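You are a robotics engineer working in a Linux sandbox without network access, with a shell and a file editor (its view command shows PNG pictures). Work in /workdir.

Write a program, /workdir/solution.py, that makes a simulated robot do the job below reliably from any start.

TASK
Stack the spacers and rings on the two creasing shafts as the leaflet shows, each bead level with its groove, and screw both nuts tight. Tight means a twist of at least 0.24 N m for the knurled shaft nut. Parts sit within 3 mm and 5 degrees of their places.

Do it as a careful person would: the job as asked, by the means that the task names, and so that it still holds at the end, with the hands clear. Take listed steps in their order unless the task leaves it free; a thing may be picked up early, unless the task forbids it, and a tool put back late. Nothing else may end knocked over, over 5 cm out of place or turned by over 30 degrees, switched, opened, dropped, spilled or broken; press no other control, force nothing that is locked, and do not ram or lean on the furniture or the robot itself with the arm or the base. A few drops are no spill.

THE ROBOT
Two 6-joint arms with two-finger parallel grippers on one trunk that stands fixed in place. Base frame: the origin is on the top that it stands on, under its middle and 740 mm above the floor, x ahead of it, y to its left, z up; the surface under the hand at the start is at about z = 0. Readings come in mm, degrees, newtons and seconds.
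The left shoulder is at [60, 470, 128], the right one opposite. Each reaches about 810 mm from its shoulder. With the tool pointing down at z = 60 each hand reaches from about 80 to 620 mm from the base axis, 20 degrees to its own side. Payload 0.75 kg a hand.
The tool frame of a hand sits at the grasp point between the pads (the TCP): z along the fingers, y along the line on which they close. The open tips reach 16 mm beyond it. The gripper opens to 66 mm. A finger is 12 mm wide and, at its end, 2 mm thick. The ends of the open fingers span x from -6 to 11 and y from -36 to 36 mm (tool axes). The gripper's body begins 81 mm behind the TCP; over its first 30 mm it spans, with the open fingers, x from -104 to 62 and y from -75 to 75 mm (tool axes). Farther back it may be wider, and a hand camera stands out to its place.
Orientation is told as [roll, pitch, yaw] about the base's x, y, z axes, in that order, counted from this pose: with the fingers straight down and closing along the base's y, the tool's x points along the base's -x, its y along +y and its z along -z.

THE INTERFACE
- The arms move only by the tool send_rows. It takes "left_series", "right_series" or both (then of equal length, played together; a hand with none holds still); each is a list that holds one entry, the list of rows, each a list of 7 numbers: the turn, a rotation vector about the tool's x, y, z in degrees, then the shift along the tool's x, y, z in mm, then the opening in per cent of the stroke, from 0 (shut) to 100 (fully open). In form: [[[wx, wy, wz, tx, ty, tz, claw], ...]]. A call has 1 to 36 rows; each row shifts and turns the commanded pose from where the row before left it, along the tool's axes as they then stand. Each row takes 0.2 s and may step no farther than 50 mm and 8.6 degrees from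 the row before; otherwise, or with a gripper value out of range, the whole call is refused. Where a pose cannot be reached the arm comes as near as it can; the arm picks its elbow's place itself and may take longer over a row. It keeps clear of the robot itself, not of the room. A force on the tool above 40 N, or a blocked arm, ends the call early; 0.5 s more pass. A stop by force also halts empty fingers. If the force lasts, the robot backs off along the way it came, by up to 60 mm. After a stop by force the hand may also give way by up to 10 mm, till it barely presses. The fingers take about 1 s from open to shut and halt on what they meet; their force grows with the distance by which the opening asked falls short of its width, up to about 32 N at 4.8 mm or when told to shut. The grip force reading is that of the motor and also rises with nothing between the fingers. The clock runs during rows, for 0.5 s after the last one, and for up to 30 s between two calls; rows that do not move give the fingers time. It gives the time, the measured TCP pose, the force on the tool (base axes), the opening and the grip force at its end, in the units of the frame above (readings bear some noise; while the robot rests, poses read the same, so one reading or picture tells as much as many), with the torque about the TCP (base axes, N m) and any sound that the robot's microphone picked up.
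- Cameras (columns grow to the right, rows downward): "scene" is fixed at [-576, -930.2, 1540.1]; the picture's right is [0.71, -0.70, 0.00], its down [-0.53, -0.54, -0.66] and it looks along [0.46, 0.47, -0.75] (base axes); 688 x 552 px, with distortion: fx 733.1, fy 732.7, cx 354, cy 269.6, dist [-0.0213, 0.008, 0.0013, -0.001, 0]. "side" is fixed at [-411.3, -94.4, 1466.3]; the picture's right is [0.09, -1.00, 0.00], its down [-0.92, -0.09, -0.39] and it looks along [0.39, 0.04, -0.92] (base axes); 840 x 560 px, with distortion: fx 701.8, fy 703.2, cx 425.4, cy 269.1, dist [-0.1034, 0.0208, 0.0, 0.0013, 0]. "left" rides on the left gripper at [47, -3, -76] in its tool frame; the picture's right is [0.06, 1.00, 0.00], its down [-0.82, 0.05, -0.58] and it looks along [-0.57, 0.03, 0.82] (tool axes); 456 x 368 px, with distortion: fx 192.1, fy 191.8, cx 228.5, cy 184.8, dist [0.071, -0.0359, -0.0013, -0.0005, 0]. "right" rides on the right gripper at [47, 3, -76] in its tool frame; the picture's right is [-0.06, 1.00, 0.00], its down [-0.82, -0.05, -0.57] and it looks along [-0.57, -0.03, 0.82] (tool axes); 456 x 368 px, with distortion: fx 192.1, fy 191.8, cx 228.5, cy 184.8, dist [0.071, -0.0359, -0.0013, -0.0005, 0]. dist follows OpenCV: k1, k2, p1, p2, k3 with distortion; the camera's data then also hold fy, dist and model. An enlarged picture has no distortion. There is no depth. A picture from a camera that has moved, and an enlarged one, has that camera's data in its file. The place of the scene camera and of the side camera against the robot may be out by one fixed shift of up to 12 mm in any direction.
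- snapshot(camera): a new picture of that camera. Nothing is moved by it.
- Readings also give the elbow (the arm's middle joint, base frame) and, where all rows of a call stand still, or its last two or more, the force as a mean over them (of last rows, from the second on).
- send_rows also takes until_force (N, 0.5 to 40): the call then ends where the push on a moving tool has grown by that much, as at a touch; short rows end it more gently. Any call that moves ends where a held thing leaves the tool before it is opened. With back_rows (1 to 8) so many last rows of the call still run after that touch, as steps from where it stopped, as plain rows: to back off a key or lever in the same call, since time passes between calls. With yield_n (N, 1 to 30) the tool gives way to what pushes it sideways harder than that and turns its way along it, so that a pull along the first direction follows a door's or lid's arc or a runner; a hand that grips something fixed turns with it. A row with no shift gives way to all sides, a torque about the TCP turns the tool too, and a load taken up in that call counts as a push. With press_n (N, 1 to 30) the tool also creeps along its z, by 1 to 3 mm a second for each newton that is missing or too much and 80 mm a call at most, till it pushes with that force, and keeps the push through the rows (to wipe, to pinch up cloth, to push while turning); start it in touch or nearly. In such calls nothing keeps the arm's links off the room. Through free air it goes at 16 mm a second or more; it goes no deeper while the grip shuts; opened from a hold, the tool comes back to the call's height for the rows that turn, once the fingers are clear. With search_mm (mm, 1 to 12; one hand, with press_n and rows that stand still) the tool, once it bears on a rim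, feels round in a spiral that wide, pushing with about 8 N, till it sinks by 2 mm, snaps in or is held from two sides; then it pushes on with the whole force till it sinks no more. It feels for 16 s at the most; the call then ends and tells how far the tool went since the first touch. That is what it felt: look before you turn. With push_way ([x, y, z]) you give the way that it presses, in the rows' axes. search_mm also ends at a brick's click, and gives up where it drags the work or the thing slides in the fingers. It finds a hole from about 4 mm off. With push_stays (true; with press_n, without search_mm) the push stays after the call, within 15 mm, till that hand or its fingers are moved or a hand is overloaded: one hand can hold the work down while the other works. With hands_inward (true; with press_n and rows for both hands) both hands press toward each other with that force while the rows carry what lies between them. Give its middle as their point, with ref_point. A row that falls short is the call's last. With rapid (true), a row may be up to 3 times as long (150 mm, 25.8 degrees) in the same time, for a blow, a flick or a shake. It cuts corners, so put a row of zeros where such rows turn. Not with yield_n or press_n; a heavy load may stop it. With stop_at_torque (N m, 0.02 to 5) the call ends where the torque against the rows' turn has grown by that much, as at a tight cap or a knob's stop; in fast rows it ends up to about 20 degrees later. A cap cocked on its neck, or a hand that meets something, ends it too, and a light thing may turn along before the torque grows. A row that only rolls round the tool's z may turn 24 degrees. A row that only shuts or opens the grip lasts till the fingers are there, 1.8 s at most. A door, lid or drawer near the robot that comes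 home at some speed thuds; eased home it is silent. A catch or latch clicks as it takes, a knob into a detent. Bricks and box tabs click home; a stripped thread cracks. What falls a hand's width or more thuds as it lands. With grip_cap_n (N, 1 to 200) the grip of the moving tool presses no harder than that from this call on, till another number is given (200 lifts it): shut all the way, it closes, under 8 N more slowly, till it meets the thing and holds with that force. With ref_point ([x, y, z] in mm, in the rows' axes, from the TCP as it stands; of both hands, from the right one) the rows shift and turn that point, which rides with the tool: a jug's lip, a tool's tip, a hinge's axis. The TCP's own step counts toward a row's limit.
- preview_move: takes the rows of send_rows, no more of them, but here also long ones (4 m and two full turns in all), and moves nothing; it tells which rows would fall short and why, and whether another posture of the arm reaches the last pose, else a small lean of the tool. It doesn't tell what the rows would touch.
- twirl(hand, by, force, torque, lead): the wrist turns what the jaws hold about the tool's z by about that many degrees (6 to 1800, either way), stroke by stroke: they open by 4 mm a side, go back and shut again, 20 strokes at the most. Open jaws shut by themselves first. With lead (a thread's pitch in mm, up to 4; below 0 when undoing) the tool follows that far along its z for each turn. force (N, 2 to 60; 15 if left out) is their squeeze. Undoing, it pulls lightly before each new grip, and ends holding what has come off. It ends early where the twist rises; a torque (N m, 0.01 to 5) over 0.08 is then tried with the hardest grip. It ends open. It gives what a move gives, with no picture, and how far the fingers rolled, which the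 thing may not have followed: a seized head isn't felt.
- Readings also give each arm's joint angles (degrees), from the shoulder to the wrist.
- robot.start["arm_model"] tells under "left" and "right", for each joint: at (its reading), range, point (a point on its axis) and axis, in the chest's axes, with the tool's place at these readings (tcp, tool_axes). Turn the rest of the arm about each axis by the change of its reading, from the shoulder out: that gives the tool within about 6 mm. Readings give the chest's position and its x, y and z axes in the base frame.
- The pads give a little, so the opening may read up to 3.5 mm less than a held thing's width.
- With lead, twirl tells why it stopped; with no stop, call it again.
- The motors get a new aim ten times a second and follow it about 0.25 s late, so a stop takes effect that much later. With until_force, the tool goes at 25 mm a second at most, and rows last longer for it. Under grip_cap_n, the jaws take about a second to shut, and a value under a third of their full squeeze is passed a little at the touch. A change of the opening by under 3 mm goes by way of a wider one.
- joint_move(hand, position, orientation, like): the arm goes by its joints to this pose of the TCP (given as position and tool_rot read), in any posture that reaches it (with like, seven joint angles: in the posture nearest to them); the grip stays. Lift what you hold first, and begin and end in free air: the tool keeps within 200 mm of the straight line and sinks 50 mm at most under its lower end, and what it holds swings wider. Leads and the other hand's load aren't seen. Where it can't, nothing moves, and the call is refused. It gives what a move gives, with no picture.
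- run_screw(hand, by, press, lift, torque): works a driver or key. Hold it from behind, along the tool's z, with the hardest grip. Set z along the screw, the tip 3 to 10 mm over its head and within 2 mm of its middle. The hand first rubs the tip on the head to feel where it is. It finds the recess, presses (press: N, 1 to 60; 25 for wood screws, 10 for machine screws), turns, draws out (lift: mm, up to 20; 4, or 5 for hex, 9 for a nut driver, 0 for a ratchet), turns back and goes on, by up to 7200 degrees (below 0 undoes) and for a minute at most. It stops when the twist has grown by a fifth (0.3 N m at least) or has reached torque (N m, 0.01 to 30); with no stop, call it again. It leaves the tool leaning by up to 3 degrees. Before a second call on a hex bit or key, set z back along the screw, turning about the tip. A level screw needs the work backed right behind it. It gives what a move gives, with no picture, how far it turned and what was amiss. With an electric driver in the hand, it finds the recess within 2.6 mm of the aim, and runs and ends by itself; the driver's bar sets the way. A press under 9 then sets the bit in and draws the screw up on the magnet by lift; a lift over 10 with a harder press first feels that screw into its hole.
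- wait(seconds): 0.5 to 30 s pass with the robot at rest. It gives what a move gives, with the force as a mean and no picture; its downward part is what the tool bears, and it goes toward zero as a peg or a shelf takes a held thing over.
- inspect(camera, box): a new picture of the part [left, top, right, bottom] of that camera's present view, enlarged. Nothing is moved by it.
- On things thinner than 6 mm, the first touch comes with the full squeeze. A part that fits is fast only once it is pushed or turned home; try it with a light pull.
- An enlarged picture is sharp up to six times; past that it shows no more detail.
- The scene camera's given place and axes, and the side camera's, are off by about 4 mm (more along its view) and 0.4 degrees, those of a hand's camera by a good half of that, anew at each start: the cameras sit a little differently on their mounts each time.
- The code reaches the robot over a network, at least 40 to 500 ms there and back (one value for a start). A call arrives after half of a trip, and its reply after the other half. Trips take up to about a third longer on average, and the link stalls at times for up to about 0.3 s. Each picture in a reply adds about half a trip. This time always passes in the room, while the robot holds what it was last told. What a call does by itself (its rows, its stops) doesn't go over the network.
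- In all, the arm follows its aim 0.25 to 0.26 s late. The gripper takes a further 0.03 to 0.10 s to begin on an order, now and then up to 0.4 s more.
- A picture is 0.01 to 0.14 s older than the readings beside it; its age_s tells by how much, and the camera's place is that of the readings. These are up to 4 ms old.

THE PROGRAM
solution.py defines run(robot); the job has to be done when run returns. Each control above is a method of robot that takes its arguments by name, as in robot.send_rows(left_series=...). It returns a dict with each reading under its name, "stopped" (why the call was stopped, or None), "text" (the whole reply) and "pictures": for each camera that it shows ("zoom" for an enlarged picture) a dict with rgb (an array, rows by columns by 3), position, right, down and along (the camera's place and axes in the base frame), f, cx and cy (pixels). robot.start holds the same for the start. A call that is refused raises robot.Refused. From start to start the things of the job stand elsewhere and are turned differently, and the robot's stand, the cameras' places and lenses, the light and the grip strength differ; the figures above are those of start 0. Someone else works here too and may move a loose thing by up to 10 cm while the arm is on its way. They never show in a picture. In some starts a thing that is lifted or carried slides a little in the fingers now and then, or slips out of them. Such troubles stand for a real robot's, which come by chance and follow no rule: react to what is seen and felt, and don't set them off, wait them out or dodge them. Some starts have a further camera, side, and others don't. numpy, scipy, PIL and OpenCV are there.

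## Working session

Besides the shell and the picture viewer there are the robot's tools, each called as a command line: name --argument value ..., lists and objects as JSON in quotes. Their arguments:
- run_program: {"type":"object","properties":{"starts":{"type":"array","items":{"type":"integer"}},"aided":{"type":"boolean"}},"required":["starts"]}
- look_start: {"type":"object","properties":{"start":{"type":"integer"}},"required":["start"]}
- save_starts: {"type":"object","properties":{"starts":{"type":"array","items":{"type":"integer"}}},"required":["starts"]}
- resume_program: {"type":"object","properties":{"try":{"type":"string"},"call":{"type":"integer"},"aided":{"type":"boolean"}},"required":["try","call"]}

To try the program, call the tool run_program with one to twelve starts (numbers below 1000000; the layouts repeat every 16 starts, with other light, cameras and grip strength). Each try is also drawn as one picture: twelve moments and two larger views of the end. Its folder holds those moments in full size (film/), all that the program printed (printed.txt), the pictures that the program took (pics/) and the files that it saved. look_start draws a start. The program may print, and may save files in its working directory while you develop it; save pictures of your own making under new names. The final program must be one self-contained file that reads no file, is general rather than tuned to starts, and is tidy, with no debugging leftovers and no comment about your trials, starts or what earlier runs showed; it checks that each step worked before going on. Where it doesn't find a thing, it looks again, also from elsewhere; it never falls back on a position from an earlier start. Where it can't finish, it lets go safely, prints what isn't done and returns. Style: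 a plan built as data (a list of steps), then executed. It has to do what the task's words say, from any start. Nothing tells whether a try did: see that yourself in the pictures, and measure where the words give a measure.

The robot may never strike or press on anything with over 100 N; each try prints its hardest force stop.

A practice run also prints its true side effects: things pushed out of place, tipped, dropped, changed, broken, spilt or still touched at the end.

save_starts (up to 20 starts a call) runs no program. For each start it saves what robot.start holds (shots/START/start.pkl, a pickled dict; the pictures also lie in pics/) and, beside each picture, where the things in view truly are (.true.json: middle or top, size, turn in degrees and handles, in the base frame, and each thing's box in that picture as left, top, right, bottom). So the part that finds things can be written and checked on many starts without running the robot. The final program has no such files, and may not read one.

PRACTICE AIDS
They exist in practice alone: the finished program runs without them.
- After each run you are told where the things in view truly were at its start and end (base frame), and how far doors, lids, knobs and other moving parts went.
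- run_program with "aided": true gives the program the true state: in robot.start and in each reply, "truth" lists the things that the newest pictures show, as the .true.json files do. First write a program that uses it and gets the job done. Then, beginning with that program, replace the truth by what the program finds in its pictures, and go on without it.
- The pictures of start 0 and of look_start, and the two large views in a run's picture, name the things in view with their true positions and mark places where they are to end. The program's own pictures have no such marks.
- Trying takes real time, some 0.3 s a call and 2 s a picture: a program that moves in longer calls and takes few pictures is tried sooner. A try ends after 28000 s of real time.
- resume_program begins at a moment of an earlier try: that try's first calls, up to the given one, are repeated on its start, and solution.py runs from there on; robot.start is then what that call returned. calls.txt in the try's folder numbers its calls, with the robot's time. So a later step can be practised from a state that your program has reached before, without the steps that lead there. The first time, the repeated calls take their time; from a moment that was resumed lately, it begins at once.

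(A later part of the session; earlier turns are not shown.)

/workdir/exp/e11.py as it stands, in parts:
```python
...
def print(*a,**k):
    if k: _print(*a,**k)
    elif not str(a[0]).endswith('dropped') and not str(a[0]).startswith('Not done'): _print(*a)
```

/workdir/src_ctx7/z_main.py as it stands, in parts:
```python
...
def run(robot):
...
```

run_program --starts '[112,113,114,115,5012,6005,70022,81239]'

```text
start 112: the program ran to its end; ended at 1098 s after 734 calls; force stops 0; side effects: none; picture: runs/035_start112/film.png
truly, at the start (base frame, mm): blue spacer middle [240.0, -414.0, 7.0], turned -42.0 degrees; brass bead ring middle [114.0, 226.0, 7.0], turned -54.0 degrees; silver spacer middle [322.0, 198.0, 21.0], turned 168.0 degrees; brass bead ring middle [240.0, 21.0, 7.0], turned -63.0 degrees; orange spacer middle [29.0, 199.0, 12.0], turned -139.0 degrees; red spacer middle [220.0, -53.0, 5.0], turned -33.0 degrees; black groove ring middle [42.0, -174.0, 11.0], turned -138.0 degrees; purple spacer middle [142.0, -342.0, 17.0], turned 64.0 degrees; black groove ring middle [16.0, -295.0, 11.0], turned -41.0 degrees; green spacer middle [105.0, -263.0, 10.0], turned -148.0 degrees; knurled shaft nut middle [175.0, 335.0, 8.0], turned 127.0 degrees; knurled shaft nut middle [-59.0, -239.0, 8.0], turned -94.0 degrees; leaflet middle [424.0, -83.0, 133.0], turned -91.0 degrees
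truly, at the end (base frame, mm): blue spacer middle [130.0, 20.0, 47.0], turned -99.0 degrees; brass bead ring middle [130.0, 20.0, 61.0], turned -60.0 degrees; silver spacer middle [130.0, 20.0, 89.0], turned 160.0 degrees; brass bead ring middle [130.0, 20.0, 117.0], turned -39.0 degrees; orange spacer middle [130.0, 20.0, 136.0], turned -131.0 degrees; red spacer middle [130.0, -90.0, 45.0], turned 6.0 degrees; black groove ring middle [130.0, -90.0, 61.0], turned -140.0 degrees; purple spacer middle [130.0, -90.0, 89.0], turned 100.0 degrees; black groove ring middle [130.0, -90.0, 117.0], turned -70.0 degrees; green spacer middle [130.0, -90.0, 138.0], turned -146.0 degrees; knurled shaft nut middle [130.0, 20.0, 155.0], turned 59.0 degrees; knurled shaft nut middle [130.0, -90.0, 155.0], turned -150.0 degrees; rubber feed roller middle [202.0, -685.0, 24.0], turned -180.0 degrees; roller rest middle [165.0, -685.0, 14.0], turned -90.0 degrees; brass glue roller middle [130.0, -690.0, 25.0], turned -180.0 degrees
Setback in 'put the brass bead ring on the bead shaft': stopped in row 6 (left hand): the held thing left the tool; the commanded pose is now the measured one
Setback in 'put the green spacer on the groove shaft': the green spacer is not in the fingers
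Both shafts are stacked and both nuts are tight.

start 113: the program ran to its end; ended at 1054 s after 710 calls; force stops 0; side effects: none; picture: runs/035_start113/film.png
truly, at the start (base frame, mm): blue spacer middle [296.0, 156.0, 7.0], turned -95.0 degrees; brass bead ring middle [237.0, 429.0, 7.0], turned 74.0 degrees; silver spacer middle [15.0, 86.0, 21.0], turned -3.0 degrees; brass bead ring middle [40.0, 297.0, 7.0], turned -178.0 degrees; orange spacer middle [104.0, 162.0, 12.0], turned 121.0 degrees; red spacer middle [280.0, -4.0, 5.0], turned -151.0 degrees; black groove ring middle [132.0, -228.0, 11.0], turned -17.0 degrees; purple spacer middle [259.0, -130.0, 17.0], turned -40.0 degrees; black groove ring middle [243.0, -228.0, 11.0], turned -172.0 degrees; green spacer middle [100.0, -92.0, 10.0], turned -108.0 degrees; knurled shaft nut middle [304.0, 235.0, 8.0], turned 53.0 degrees; knurled shaft nut middle [-24.0, -261.0, 8.0], turned 85.0 degrees; leaflet middle [467.0, 73.0, 133.0], turned -91.0 degrees; rubber feed roller middle [252.0, -635.0, 24.0], turned 180.0 degrees; roller rest middle [215.0, -635.0, 14.0], turned -90.0 degrees; brass glue roller middle [180.0, -641.0, 25.0], turned 180.0 degrees
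truly, at the end (base frame, mm): blue spacer middle [180.0, 70.0, 47.0], turned -120.0 degrees; brass bead ring middle [180.0, 70.0, 61.0], turned -21.0 degrees; silver spacer middle [180.0, 70.0, 89.0], turned -2.0 degrees; brass bead ring middle [180.0, 70.0, 117.0], turned -163.0 degrees; orange spacer middle [180.0, 70.0, 136.0], turned 135.0 degrees; red spacer middle [180.0, -40.0, 45.0], turned -143.0 degrees; black groove ring middle [180.0, -40.0, 61.0], turned -18.0 degrees; purple spacer middle [180.0, -40.0, 89.0], turned -28.0 degrees; black groove ring middle [180.0, -40.0, 117.0], turned -154.0 degrees; green spacer middle [180.0, -40.0, 138.0], turned 147.0 degrees; knurled shaft nut middle [180.0, 70.0, 155.0], turned -50.0 degrees; knurled shaft nut middle [180.0, -40.0, 155.0], turned 38.0 degrees; rubber feed roller middle [252.0, -635.0, 24.0], turned 180.0 degrees; roller rest middle [215.0, -635.0, 14.0], turned -90.0 degrees; brass glue roller middle [180.0, -641.0, 25.0], turned 180.0 degrees; glue trough middle [70.0, -645.0, 14.0], turned -90.0 degrees
Both shafts are stacked and both nuts are tight.

start 114: the program ran to its end; ended at 1025 s after 717 calls; force stops 0; side effects: none; picture: runs/035_start114/film.png
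truly, at the start (base frame, mm): blue spacer middle [219.0, -185.0, 7.0], turned -171.0 degrees; brass bead ring middle [136.0, 224.0, 7.0], turned 7.0 degrees; silver spacer middle [61.0, 321.0, 21.0], turned -10.0 degrees; brass bead ring middle [165.0, 352.0, 7.0], turned -93.0 degrees; orange spacer middle [260.0, 213.0, 12.0], turned 144.0 degrees; red spacer middle [280.0, 76.0, 5.0], turned -66.0 degrees; black groove ring middle [-1.0, -219.0, 11.0], turned -32.0 degrees; purple spacer middle [299.0, -18.0, 17.0], turned 161.0 degrees; black groove ring middle [167.0, -292.0, 11.0], turned 175.0 degrees; green spacer middle [134.0, -168.0, 10.0], turned 37.0 degrees; knurled shaft nut middle [29.0, 102.0, 8.0], turned -86.0 degrees; knurled shaft nut middle [30.0, -90.0, 8.0], turned -50.0 degrees; rubber feed roller middle [252.0, -635.0, 24.0], turned 180.0 degrees; roller rest middle [215.0, -635.0, 14.0], turned -90.0 degrees; brass glue roller middle [180.0, -641.0, 25.0], turned 180.0 degrees; glue trough middle [70.0, -645.0, 14.0], turned -90.0 degrees
truly, at the end (base frame, mm): blue spacer middle [180.0, 70.0, 47.0], turned -144.0 degrees; brass bead ring middle [180.0, 70.0, 61.0], turned 3.0 degrees; silver spacer middle [180.0, 70.0, 89.0], turned 47.0 degrees; brass bead ring middle [180.0, 70.0, 117.0], turned -168.0 degrees; orange spacer middle [180.0, 70.0, 136.0], turned -55.0 degrees; red spacer middle [180.0, -40.0, 45.0], turned -115.0 degrees; black groove ring middle [180.0, -40.0, 117.0], turned -65.0 degrees; purple spacer middle [180.0, -40.0, 89.0], turned 112.0 degrees; black groove ring middle [180.0, -40.0, 61.0], turned -174.0 degrees; green spacer middle [180.0, -40.0, 138.0], turned -4.0 degrees; knurled shaft nut middle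 [180.0, 70.0, 155.0], turned -105.0 degrees; knurled shaft nut middle [180.0, -40.0, 155.0], turned -129.0 degrees; rubber feed roller middle [252.0, -635.0, 24.0], turned 180.0 degrees; roller rest middle [215.0, -635.0, 14.0], turned -90.0 degrees; brass glue roller middle [180.0, -641.0, 25.0], turned 180.0 degrees; glue trough middle [70.0, -645.0, 14.0], turned -90.0 degrees
Setback in 'put the purple spacer on the groove shaft': the purple spacer is not where it was
Both shafts are stacked and both nuts are tight.

start 115: the program ran to its end; ended at 1104 s after 694 calls; force stops 0; side effects: none; picture: runs/035_start115/film.png
truly, at the start (base frame, mm): blue spacer middle [93.0, -106.0, 7.0], turned 107.0 degrees; brass bead ring middle [282.0, 118.0, 7.0], turned -143.0 degrees; silver spacer middle [235.0, 250.0, 21.0], turned -55.0 degrees; brass bead ring middle [75.0, 84.0, 7.0], turned -38.0 degrees; orange spacer middle [282.0, 21.0, 12.0], turned -41.0 degrees; red spacer middle [305.0, 256.0, 5.0], turned -87.0 degrees; black groove ring middle [365.0, -297.0, 11.0], turned 145.0 degrees; purple spacer middle [157.0, -150.0, 17.0], turned -140.0 degrees; black groove ring middle [273.0, -181.0, 11.0], turned 120.0 degrees; green spacer middle [238.0, -252.0, 10.0], turned -160.0 degrees; knurled shaft nut middle [100.0, 227.0, 8.0], turned 33.0 degrees; knurled shaft nut middle [33.0, -167.0, 8.0], turned -53.0 degrees; rubber feed roller middle [252.0, -635.0, 24.0], turned 180.0 degrees; roller rest middle [215.0, -635.0, 14.0], turned -90.0 degrees; brass glue roller middle [180.0, -641.0, 25.0], turned 180.0 degrees; glue trough middle [70.0, -645.0, 14.0], turned -90.0 degrees
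truly, at the end (base frame, mm): blue spacer middle [180.0, 70.0, 47.0], turned 127.0 degrees; brass bead ring middle [180.0, 70.0, 61.0], turned -152.0 degrees; silver spacer middle [180.0, 70.0, 89.0], turned -84.0 degrees; brass bead ring middle [180.0, 70.0, 117.0], turned 61.0 degrees; orange spacer middle [180.0, 70.0, 136.0], turned -29.0 degrees; red spacer middle [180.0, -40.0, 45.0], turned -174.0 degrees; black groove ring middle [180.0, -40.0, 117.0], turned -176.0 degrees; purple spacer middle [180.0, -40.0, 89.0], turned -116.0 degrees; black groove ring middle [180.0, -40.0, 61.0], turned 140.0 degrees; green spacer middle [180.0, -40.0, 138.0], turned -142.0 degrees; knurled shaft nut middle [180.0, 70.0, 155.0], turned 26.0 degrees; knurled shaft nut middle [180.0, -40.0, 155.0], turned -86.0 degrees; rubber feed roller middle [252.0, -635.0, 24.0], turned 180.0 degrees; roller rest middle [215.0, -635.0, 14.0], turned -90.0 degrees; brass glue roller middle [180.0, -641.0, 25.0], turned 180.0 degrees; leaflet middle [458.0, 117.0, 133.0], turned -84.0 degrees
Both shafts are stacked and both nuts are tight.

start 5012: the program ran to its end; ended at 1276 s after 791 calls; force stops 0; side effects: none; picture: runs/035_start5012/film.png
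truly, at the start (base frame, mm): blue spacer middle [184.0, -189.0, 7.0], turned 2.0 degrees; brass bead ring middle [263.0, 150.0, 7.0], turned -78.0 degrees; silver spacer middle [25.0, 129.0, 21.0], turned -168.0 degrees; brass bead ring middle [292.0, 306.0, 7.0], turned -158.0 degrees; orange spacer middle [266.0, -41.0, 12.0], turned -100.0 degrees; red spacer middle [175.0, 185.0, 5.0], turned -54.0 degrees; black groove ring middle [268.0, 25.0, 11.0], turned 12.0 degrees; purple spacer middle [269.0, -150.0, 17.0], turned 134.0 degrees; black groove ring middle [375.0, -270.0, 11.0], turned -104.0 degrees; green spacer middle [168.0, -336.0, 10.0], turned -4.0 degrees; knurled shaft nut middle [275.0, 413.0, 8.0], turned 152.0 degrees; knurled shaft nut middle [98.0, -184.0, 8.0], turned -128.0 degrees; leaflet middle [435.0, 8.0, 133.0], turned -94.0 degrees; rubber feed roller middle [252.0, -635.0, 24.0], turned 180.0 degrees; roller rest middle [215.0, -635.0, 14.0], turned -90.0 degrees; brass glue roller middle [180.0, -641.0, 25.0], turned 180.0 degrees
truly, at the end (base frame, mm): blue spacer middle [180.0, 70.0, 47.0], turned 28.0 degrees; brass bead ring middle [180.0, 70.0, 117.0], turned -150.0 degrees; silver spacer middle [180.0, 70.0, 89.0], turned 175.0 degrees; brass bead ring middle [180.0, 70.0, 61.0], turned 157.0 degrees; orange spacer middle [180.0, 70.0, 136.0], turned -174.0 degrees; red spacer middle [180.0, -40.0, 45.0], turned -57.0 degrees; black groove ring middle [180.0, -40.0, 117.0], turned 69.0 degrees; purple spacer middle [180.0, -40.0, 89.0], turned 145.0 degrees; black groove ring middle [180.0, -40.0, 61.0], turned -155.0 degrees; green spacer middle [180.0, -40.0, 138.0], turned -34.0 degrees; knurled shaft nut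 middle [180.0, 70.0, 155.0], turned 147.0 degrees; knurled shaft nut middle [180.0, -40.0, 155.0], turned 150.0 degrees; rubber feed roller middle [252.0, -635.0, 24.0], turned 180.0 degrees; roller rest middle [215.0, -635.0, 14.0], turned -90.0 degrees; brass glue roller middle [180.0, -641.0, 25.0], turned 180.0 degrees; glue trough middle [70.0, -645.0, 14.0], turned -90.0 degrees
Setback in 'put the red spacer on the groove shaft': the red spacer is not where it was
Both shafts are stacked and both nuts are tight.

start 6005: the program ran to its end; ended at 1269 s after 728 calls; force stops 0; side effects: none; picture: runs/035_start6005/film.png
truly, at the start (base frame, mm): blue spacer middle [360.0, -148.0, 7.0], turned -113.0 degrees; brass bead ring middle [106.0, 308.0, 7.0], turned -157.0 degrees; silver spacer middle [300.0, -35.0, 21.0], turned -111.0 degrees; brass bead ring middle [68.0, 92.0, 7.0], turned 87.0 degrees; orange spacer middle [211.0, 388.0, 12.0], turned 165.0 degrees; red spacer middle [296.0, 77.0, 5.0], turned 40.0 degrees; black groove ring middle [126.0, -162.0, 11.0], turned -28.0 degrees; purple spacer middle [-16.0, -98.0, 17.0], turned 130.0 degrees; black groove ring middle [275.0, -313.0, 11.0], turned -159.0 degrees; green spacer middle [274.0, -152.0, 10.0], turned -96.0 degrees; knurled shaft nut middle [218.0, 241.0, 8.0], turned 57.0 degrees; knurled shaft nut middle [103.0, -317.0, 8.0], turned -58.0 degrees; rubber feed roller middle [252.0, -635.0, 24.0], turned 180.0 degrees; roller rest middle [215.0, -635.0, 14.0], turned -90.0 degrees; brass glue roller middle [180.0, -641.0, 25.0], turned 180.0 degrees; glue trough middle [70.0, -645.0, 14.0], turned -90.0 degrees
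truly, at the end (base frame, mm): blue spacer middle [180.0, 70.0, 47.0], turned -84.0 degrees; brass bead ring middle [180.0, 70.0, 117.0], turned -160.0 degrees; silver spacer middle [180.0, 70.0, 89.0], turned -121.0 degrees; brass bead ring middle [180.0, 70.0, 61.0], turned 99.0 degrees; orange spacer middle [180.0, 70.0, 136.0], turned -89.0 degrees; red spacer middle [180.0, -40.0, 45.0], turned -3.0 degrees; black groove ring middle [180.0, -40.0, 117.0], turned -66.0 degrees; purple spacer middle [180.0, -40.0, 89.0], turned 159.0 degrees; black groove ring middle [180.0, -40.0, 61.0], turned -124.0 degrees; green spacer middle [180.0, -40.0, 138.0], turned -84.0 degrees; knurled shaft nut middle [180.0, 70.0, 155.0], turned 25.0 degrees; knurled shaft nut middle [180.0, -40.0, 155.0], turned 105.0 degrees; rubber feed roller middle [252.0, -635.0, 24.0], turned 180.0 degrees; roller rest middle [215.0, -635.0, 14.0], turned -90.0 degrees; brass glue roller middle [180.0, -641.0, 25.0], turned 180.0 degrees; leaflet middle [443.0, 127.0, 133.0], turned -87.0 degrees
Setback in 'put the nut on the groove shaft': the knurled nut does not sit well in the fingers
Both shafts are stacked and both nuts are tight.

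start 70022: the program ran to its end; ended at 1175 s after 720 calls; force stops 0; side effects: none; picture: runs/035_start70022/film.png
truly, at the start (base frame, mm): blue spacer middle [60.0, -332.0, 7.0], turned -120.0 degrees; brass bead ring middle [74.0, 151.0, 7.0], turned 98.0 degrees; silver spacer middle [297.0, -22.0, 21.0], turned 171.0 degrees; brass bead ring middle [44.0, 263.0, 7.0], turned -174.0 degrees; orange spacer middle [263.0, 169.0, 12.0], turned 118.0 degrees; red spacer middle [205.0, 254.0, 5.0], turned 3.0 degrees; black groove ring middle [385.0, -249.0, 11.0], turned 75.0 degrees; purple spacer middle [307.0, -102.0, 17.0], turned 167.0 degrees; black groove ring middle [150.0, -208.0, 11.0], turned -108.0 degrees; green spacer middle [16.0, -261.0, 10.0], turned 112.0 degrees; knurled shaft nut middle [0.0, 154.0, 8.0], turned 50.0 degrees; knurled shaft nut middle [72.0, -161.0, 8.0], turned -57.0 degrees; rubber feed roller middle [252.0, -635.0, 24.0], turned 180.0 degrees; roller rest middle [215.0, -635.0, 14.0], turned -90.0 degrees; brass glue roller middle [180.0, -641.0, 25.0], turned 180.0 degrees
truly, at the end (base frame, mm): blue spacer middle [180.0, 70.0, 47.0], turned -1.0 degrees; brass bead ring middle [180.0, 70.0, 117.0], turned 154.0 degrees; silver spacer middle [180.0, 70.0, 89.0], turned 159.0 degrees; brass bead ring middle [180.0, 70.0, 61.0], turned -153.0 degrees; orange spacer middle [180.0, 70.0, 136.0], turned 96.0 degrees; red spacer middle [180.0, -40.0, 45.0], turned -24.0 degrees; black groove ring middle [180.0, -40.0, 117.0], turned 105.0 degrees; purple spacer middle [180.0, -40.0, 89.0], turned 177.0 degrees; black groove ring middle [180.0, -40.0, 61.0], turned -112.0 degrees; green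 spacer middle [180.0, -40.0, 138.0], turned 73.0 degrees; knurled shaft nut middle [180.0, 70.0, 155.0], turned 80.0 degrees; knurled shaft nut middle [180.0, -40.0, 155.0], turned -146.0 degrees; rubber feed roller middle [252.0, -635.0, 24.0], turned 180.0 degrees; roller rest middle [215.0, -635.0, 14.0], turned -90.0 degrees; brass glue roller middle [180.0, -641.0, 25.0], turned 180.0 degrees
Both shafts are stacked and both nuts are tight.

start 81239: the program ran to its end; ended at 1097 s after 756 calls; force stops 0; side effects: none; picture: runs/035_start81239/film.png
truly, at the start (base frame, mm): blue spacer middle [259.0, -303.0, 7.0], turned 152.0 degrees; brass bead ring middle [80.0, 159.0, 7.0], turned 152.0 degrees; silver spacer middle [290.0, -21.0, 21.0], turned -121.0 degrees; brass bead ring middle [347.0, 332.0, 7.0], turned -112.0 degrees; orange spacer middle [293.0, 85.0, 12.0], turned 159.0 degrees; red spacer middle [282.0, 232.0, 5.0], turned -19.0 degrees; black groove ring middle [114.0, -153.0, 11.0], turned 89.0 degrees; purple spacer middle [190.0, -184.0, 17.0], turned -6.0 degrees; black groove ring middle [69.0, -226.0, 11.0], turned -17.0 degrees; green spacer middle [9.0, -156.0, 10.0], turned 28.0 degrees; knurled shaft nut middle [171.0, 335.0, 8.0], turned -156.0 degrees; knurled shaft nut middle [267.0, -218.0, 8.0], turned 31.0 degrees; leaflet middle [449.0, 47.0, 133.0], turned -86.0 degrees; rubber feed roller middle [252.0, -635.0, 24.0], turned 180.0 degrees; roller rest middle [215.0, -635.0, 14.0], turned -90.0 degrees; brass glue roller middle [180.0, -641.0, 25.0], turned 180.0 degrees
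truly, at the end (base frame, mm): blue spacer middle [180.0, 70.0, 47.0], turned -159.0 degrees; brass bead ring middle [180.0, 70.0, 61.0], turned 159.0 degrees; silver spacer middle [180.0, 70.0, 89.0], turned -110.0 degrees; brass bead ring middle [180.0, 70.0, 117.0], turned 175.0 degrees; orange spacer middle [180.0, 70.0, 136.0], turned -40.0 degrees; red spacer middle [180.0, -40.0, 45.0], turned -62.0 degrees; black groove ring middle [180.0, -40.0, 117.0], turned 65.0 degrees; purple spacer middle [180.0, -40.0, 89.0], turned -1.0 degrees; black groove ring middle [180.0, -40.0, 61.0], turned -33.0 degrees; green spacer middle [180.0, -40.0, 138.0], turned 30.0 degrees; knurled shaft nut middle [180.0, 70.0, 155.0], turned 141.0 degrees; knurled shaft nut middle [180.0, -40.0, 155.0], turned 44.0 degrees; rubber feed roller middle [252.0, -635.0, 24.0], turned 180.0 degrees; roller rest middle [215.0, -635.0, 14.0], turned -90.0 degrees; brass glue roller middle [180.0, -641.0, 25.0], turned 180.0 degrees; glue trough middle [70.0, -645.0, 14.0], turned -90.0 degrees
Setback in 'put the silver spacer on the bead shaft': the silver spacer is not where it was
Both shafts are stacked and both nuts are tight.
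```

```bash
cd /workdir; cmp solution.py runs/035_start112/solution.py && cmp solution.py runs/034_start100/solution.py && echo identical
grep -h -c Setback runs/03[45]_*/printed.txt | tr '\n' ' '; echo; grep Setback runs/03[45]_*/printed.txt | sed 's/.*start\([0-9]*\).*shaft.: /\1 /' | cut -c1-90
ls runs/034_start109/pics | grep png | sed -n '26,40p' | tr '\n' ' '; echo; ls runs/035_start6005/pics | grep -c png; awk '$4=="preview_move"{printf $1" "}' runs/035_start6005/calls.txt
```

```text
identical
0 1 1 0 1 0 0 1 0 2 0 0 2 0 1 0 1 1 0 1 
101 the red spacer is not where it was
102 the red spacer is not where it was
104 the black groove ring is not where it was
107 the brass bead ring is not where it was
109 the blue spacer does not sit well in the fingers
109 stopped in row 6 (right hand): the held thing left the tool; the commanded pose is now
112 stopped in row 6 (left hand): the held thing left the tool; the commanded pose is now 
112 the green spacer is not in the fingers
114 the purple spacer is not where it was
5012 the red spacer is not where it was
6005 the knurled nut does not sit well in the fingers
81239 the silver spacer is not where it was
055_zoom.png 058_zoom.png 059_zoom.png 060_zoom.png 061_zoom.png 063_zoom.png 064_zoom.png 067_zoom.png 071_zoom.png 074_zoom.png 082_zoom.png 086_zoom.png 087_zoom.png 089_zoom.png 100_zoom.png 
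185
54 92 154 196 234 278 323 361 402 442 479 593 616 
```

```bash
cd /workdir; ls runs/034_start109/pics | grep png | tr '\n' ' ' | cut -c1-900; echo; awk '$1>=590 && $1<=618{printf $1":"$4" "}' runs/035_start6005/calls.txt; echo; python3 - <<'EOF'
import glob,cv2,numpy as np
def pics(run,calls):
    C=[l.split() for l in open(f'runs/{run}/calls.txt') if l.strip()]
    ins=[int(c[0]) for c in C if c[-1]=='inspect'];F=sorted(glob.glob(f'runs/{run}/pics/*zoom.png'),key=lambda f:int(f.split('/')[-1].split('_')[0]))
    print(run,len(ins),len(F))
    out=[]
    for k,f in zip(ins,F):
        if calls[0]<=k<=calls[1]:
            im=cv2.resize(cv2.imread(f),(342,276));cv2.putText(im,f'{run[9:]} call {k}',(4,16),0,.5,(0,255,255),1);out.append(im)
    return (out+[np.zeros((276,342,3),np.uint8)]*5)[:5]
cv2.imwrite('dev/setbacks.png',np.vstack([np.hstack(pics('034_start109',(58,80))),np.hstack(pics('035_start6005',(596,615)))]))
EOF
```

```text
000_left.png 000_right.png 000_scene.png 000_side.png 003_zoom.png 004_zoom.png 005_zoom.png 007_zoom.png 009_zoom.png 012_zoom.png 014_zoom.png 017_zoom.png 020_zoom.png 022_zoom.png 025_zoom.png 027_zoom.png 029_zoom.png 032_zoom.png 036_zoom.png 039_zoom.png 042_zoom.png 045_zoom.png 048_zoom.png 051_zoom.png 053_zoom.png 055_zoom.png 058_zoom.png 059_zoom.png 060_zoom.png 061_zoom.png 063_zoom.png 064_zoom.png 067_zoom.png 071_zoom.png 074_zoom.png 082_zoom.png 086_zoom.png 087_zoom.png 089_zoom.png 100_zoom.png 111_zoom.png 115_zoom.png 117_zoom.png 125_zoom.png 129_zoom.png 130_zoom.png 132_zoom.png 140_zoom.png 148_zoom.png 149_zoom.png 152_zoom.png 157_zoom.png 159_zoom.png 169_zoom.png 172_zoom.png 173_zoom.png 175_zoom.png 184_zoom.png 193_zoom.png 194_zoom.png 196_zoom.png 200_zoom.png 202_zoom.png 213_zoom.png 216_zoom.png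 217_zoom.png 220_zoom.png 232_zoom.png 240_zoom.png 2

590:send_rows 591:inspect 592:send_rows 593:preview_move 594:send_rows 595:inspect 596:send_rows 597:inspect 598:send_rows 599:send_rows 600:send_rows 601:send_rows 602:send_rows 603:inspect 604:send_rows 605:send_rows 606:inspect 607:send_rows 608:send_rows 609:send_rows 610:send_rows 611:send_rows 612:send_rows 613:send_rows 614:inspect 615:send_rows 616:preview_move 617:send_rows 618:inspect 
034_start109 184 184
035_start6005 181 181
```

View /workdir/dev/setbacks.png

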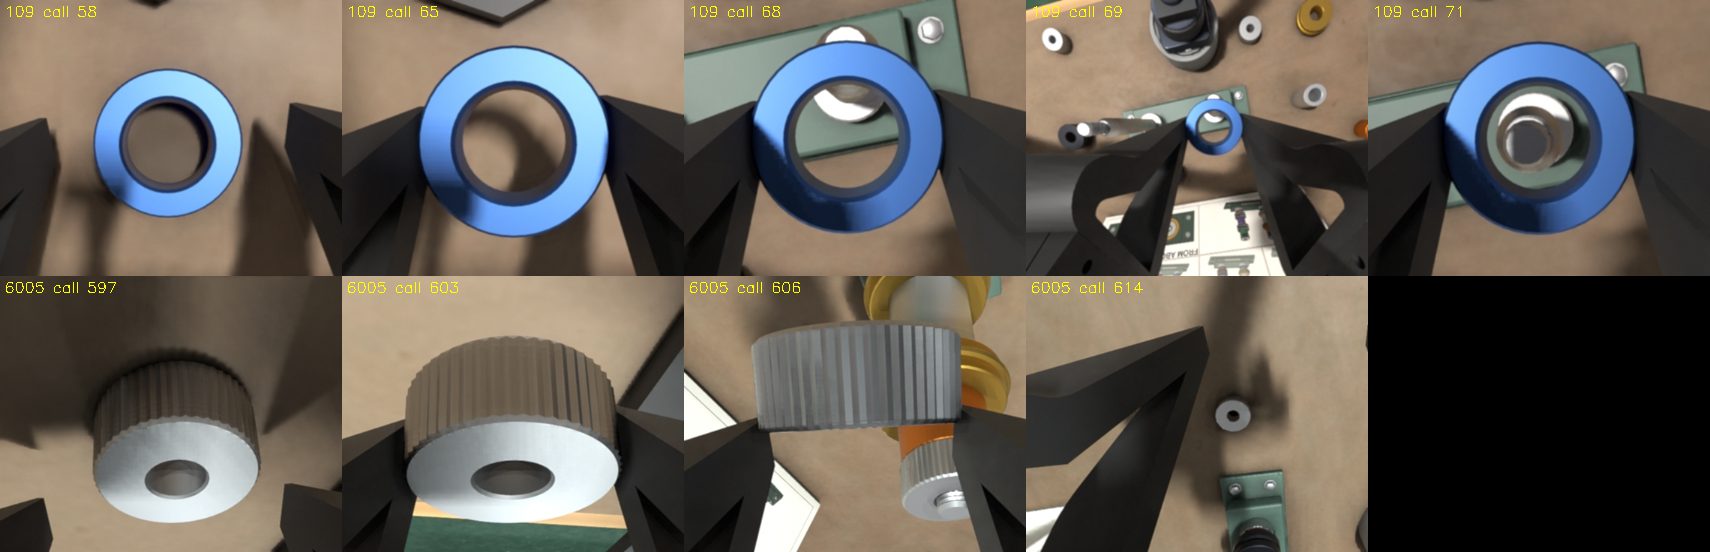

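```bash
cd /workdir; awk '$1>=71 && $1<=125{printf $1":"substr($4,1,4)" "}' runs/034_start109/calls.txt; echo; python3 - <<'EOF'
import glob,cv2,numpy as np
run='034_start109'
C=[l.split() for l in open(f'runs/{run}/calls.txt') if l.strip()]
ins=[int(c[0]) for c in C if c[-1]=='inspect'];F=sorted(glob.glob(f'runs/{run}/pics/*zoom.png'),key=lambda f:int(f.split('/')[-1].split('_')[0]))
out=[]
for k,f in zip(ins,F):
    if 71<k and len(out)<5:
        im=cv2.resize(cv2.imread(f),(342,276));cv2.putText(im,f'109 call {k}',(4,16),0,.5,(0,255,255),1);out.append(im)
cv2.imwrite('dev/setbacks2.png',np.hstack(out))
EOF
```

```text
71:insp 72:send 73:send 74:send 75:send 76:send 77:send 78:send 79:send 80:insp 81:send 82:send 83:send 84:send 85:send 86:send 87:send 88:send 89:insp 90:send 91:prev 92:send 93:insp 94:send 95:insp 96:send 97:send 98:send 99:send 100:send 101:send 102:insp 103:send 104:send 105:insp 106:insp 107:send 108:insp 109:send 110:send 111:send 112:send 113:send 114:send 115:insp 116:send 117:send 118:send 119:send 120:send 121:send 122:insp 123:insp 124:send 125:send 
```

View /workdir/dev/setbacks2.png

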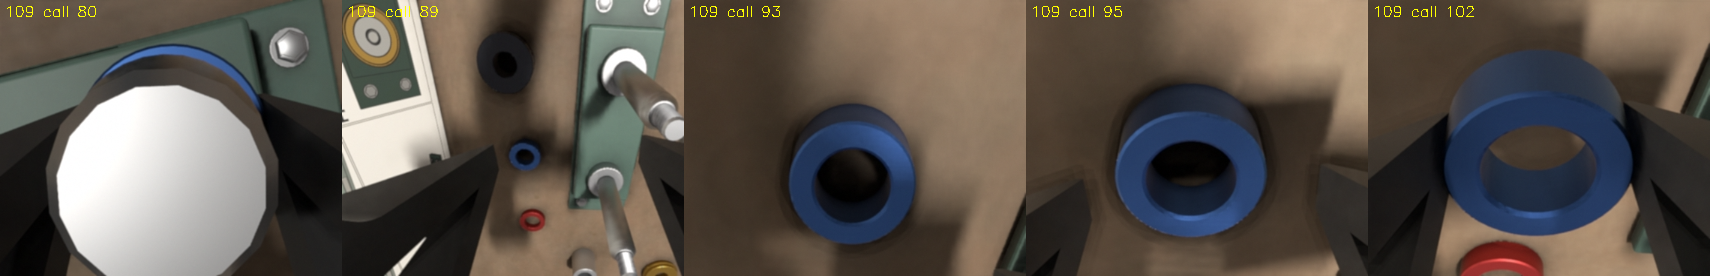

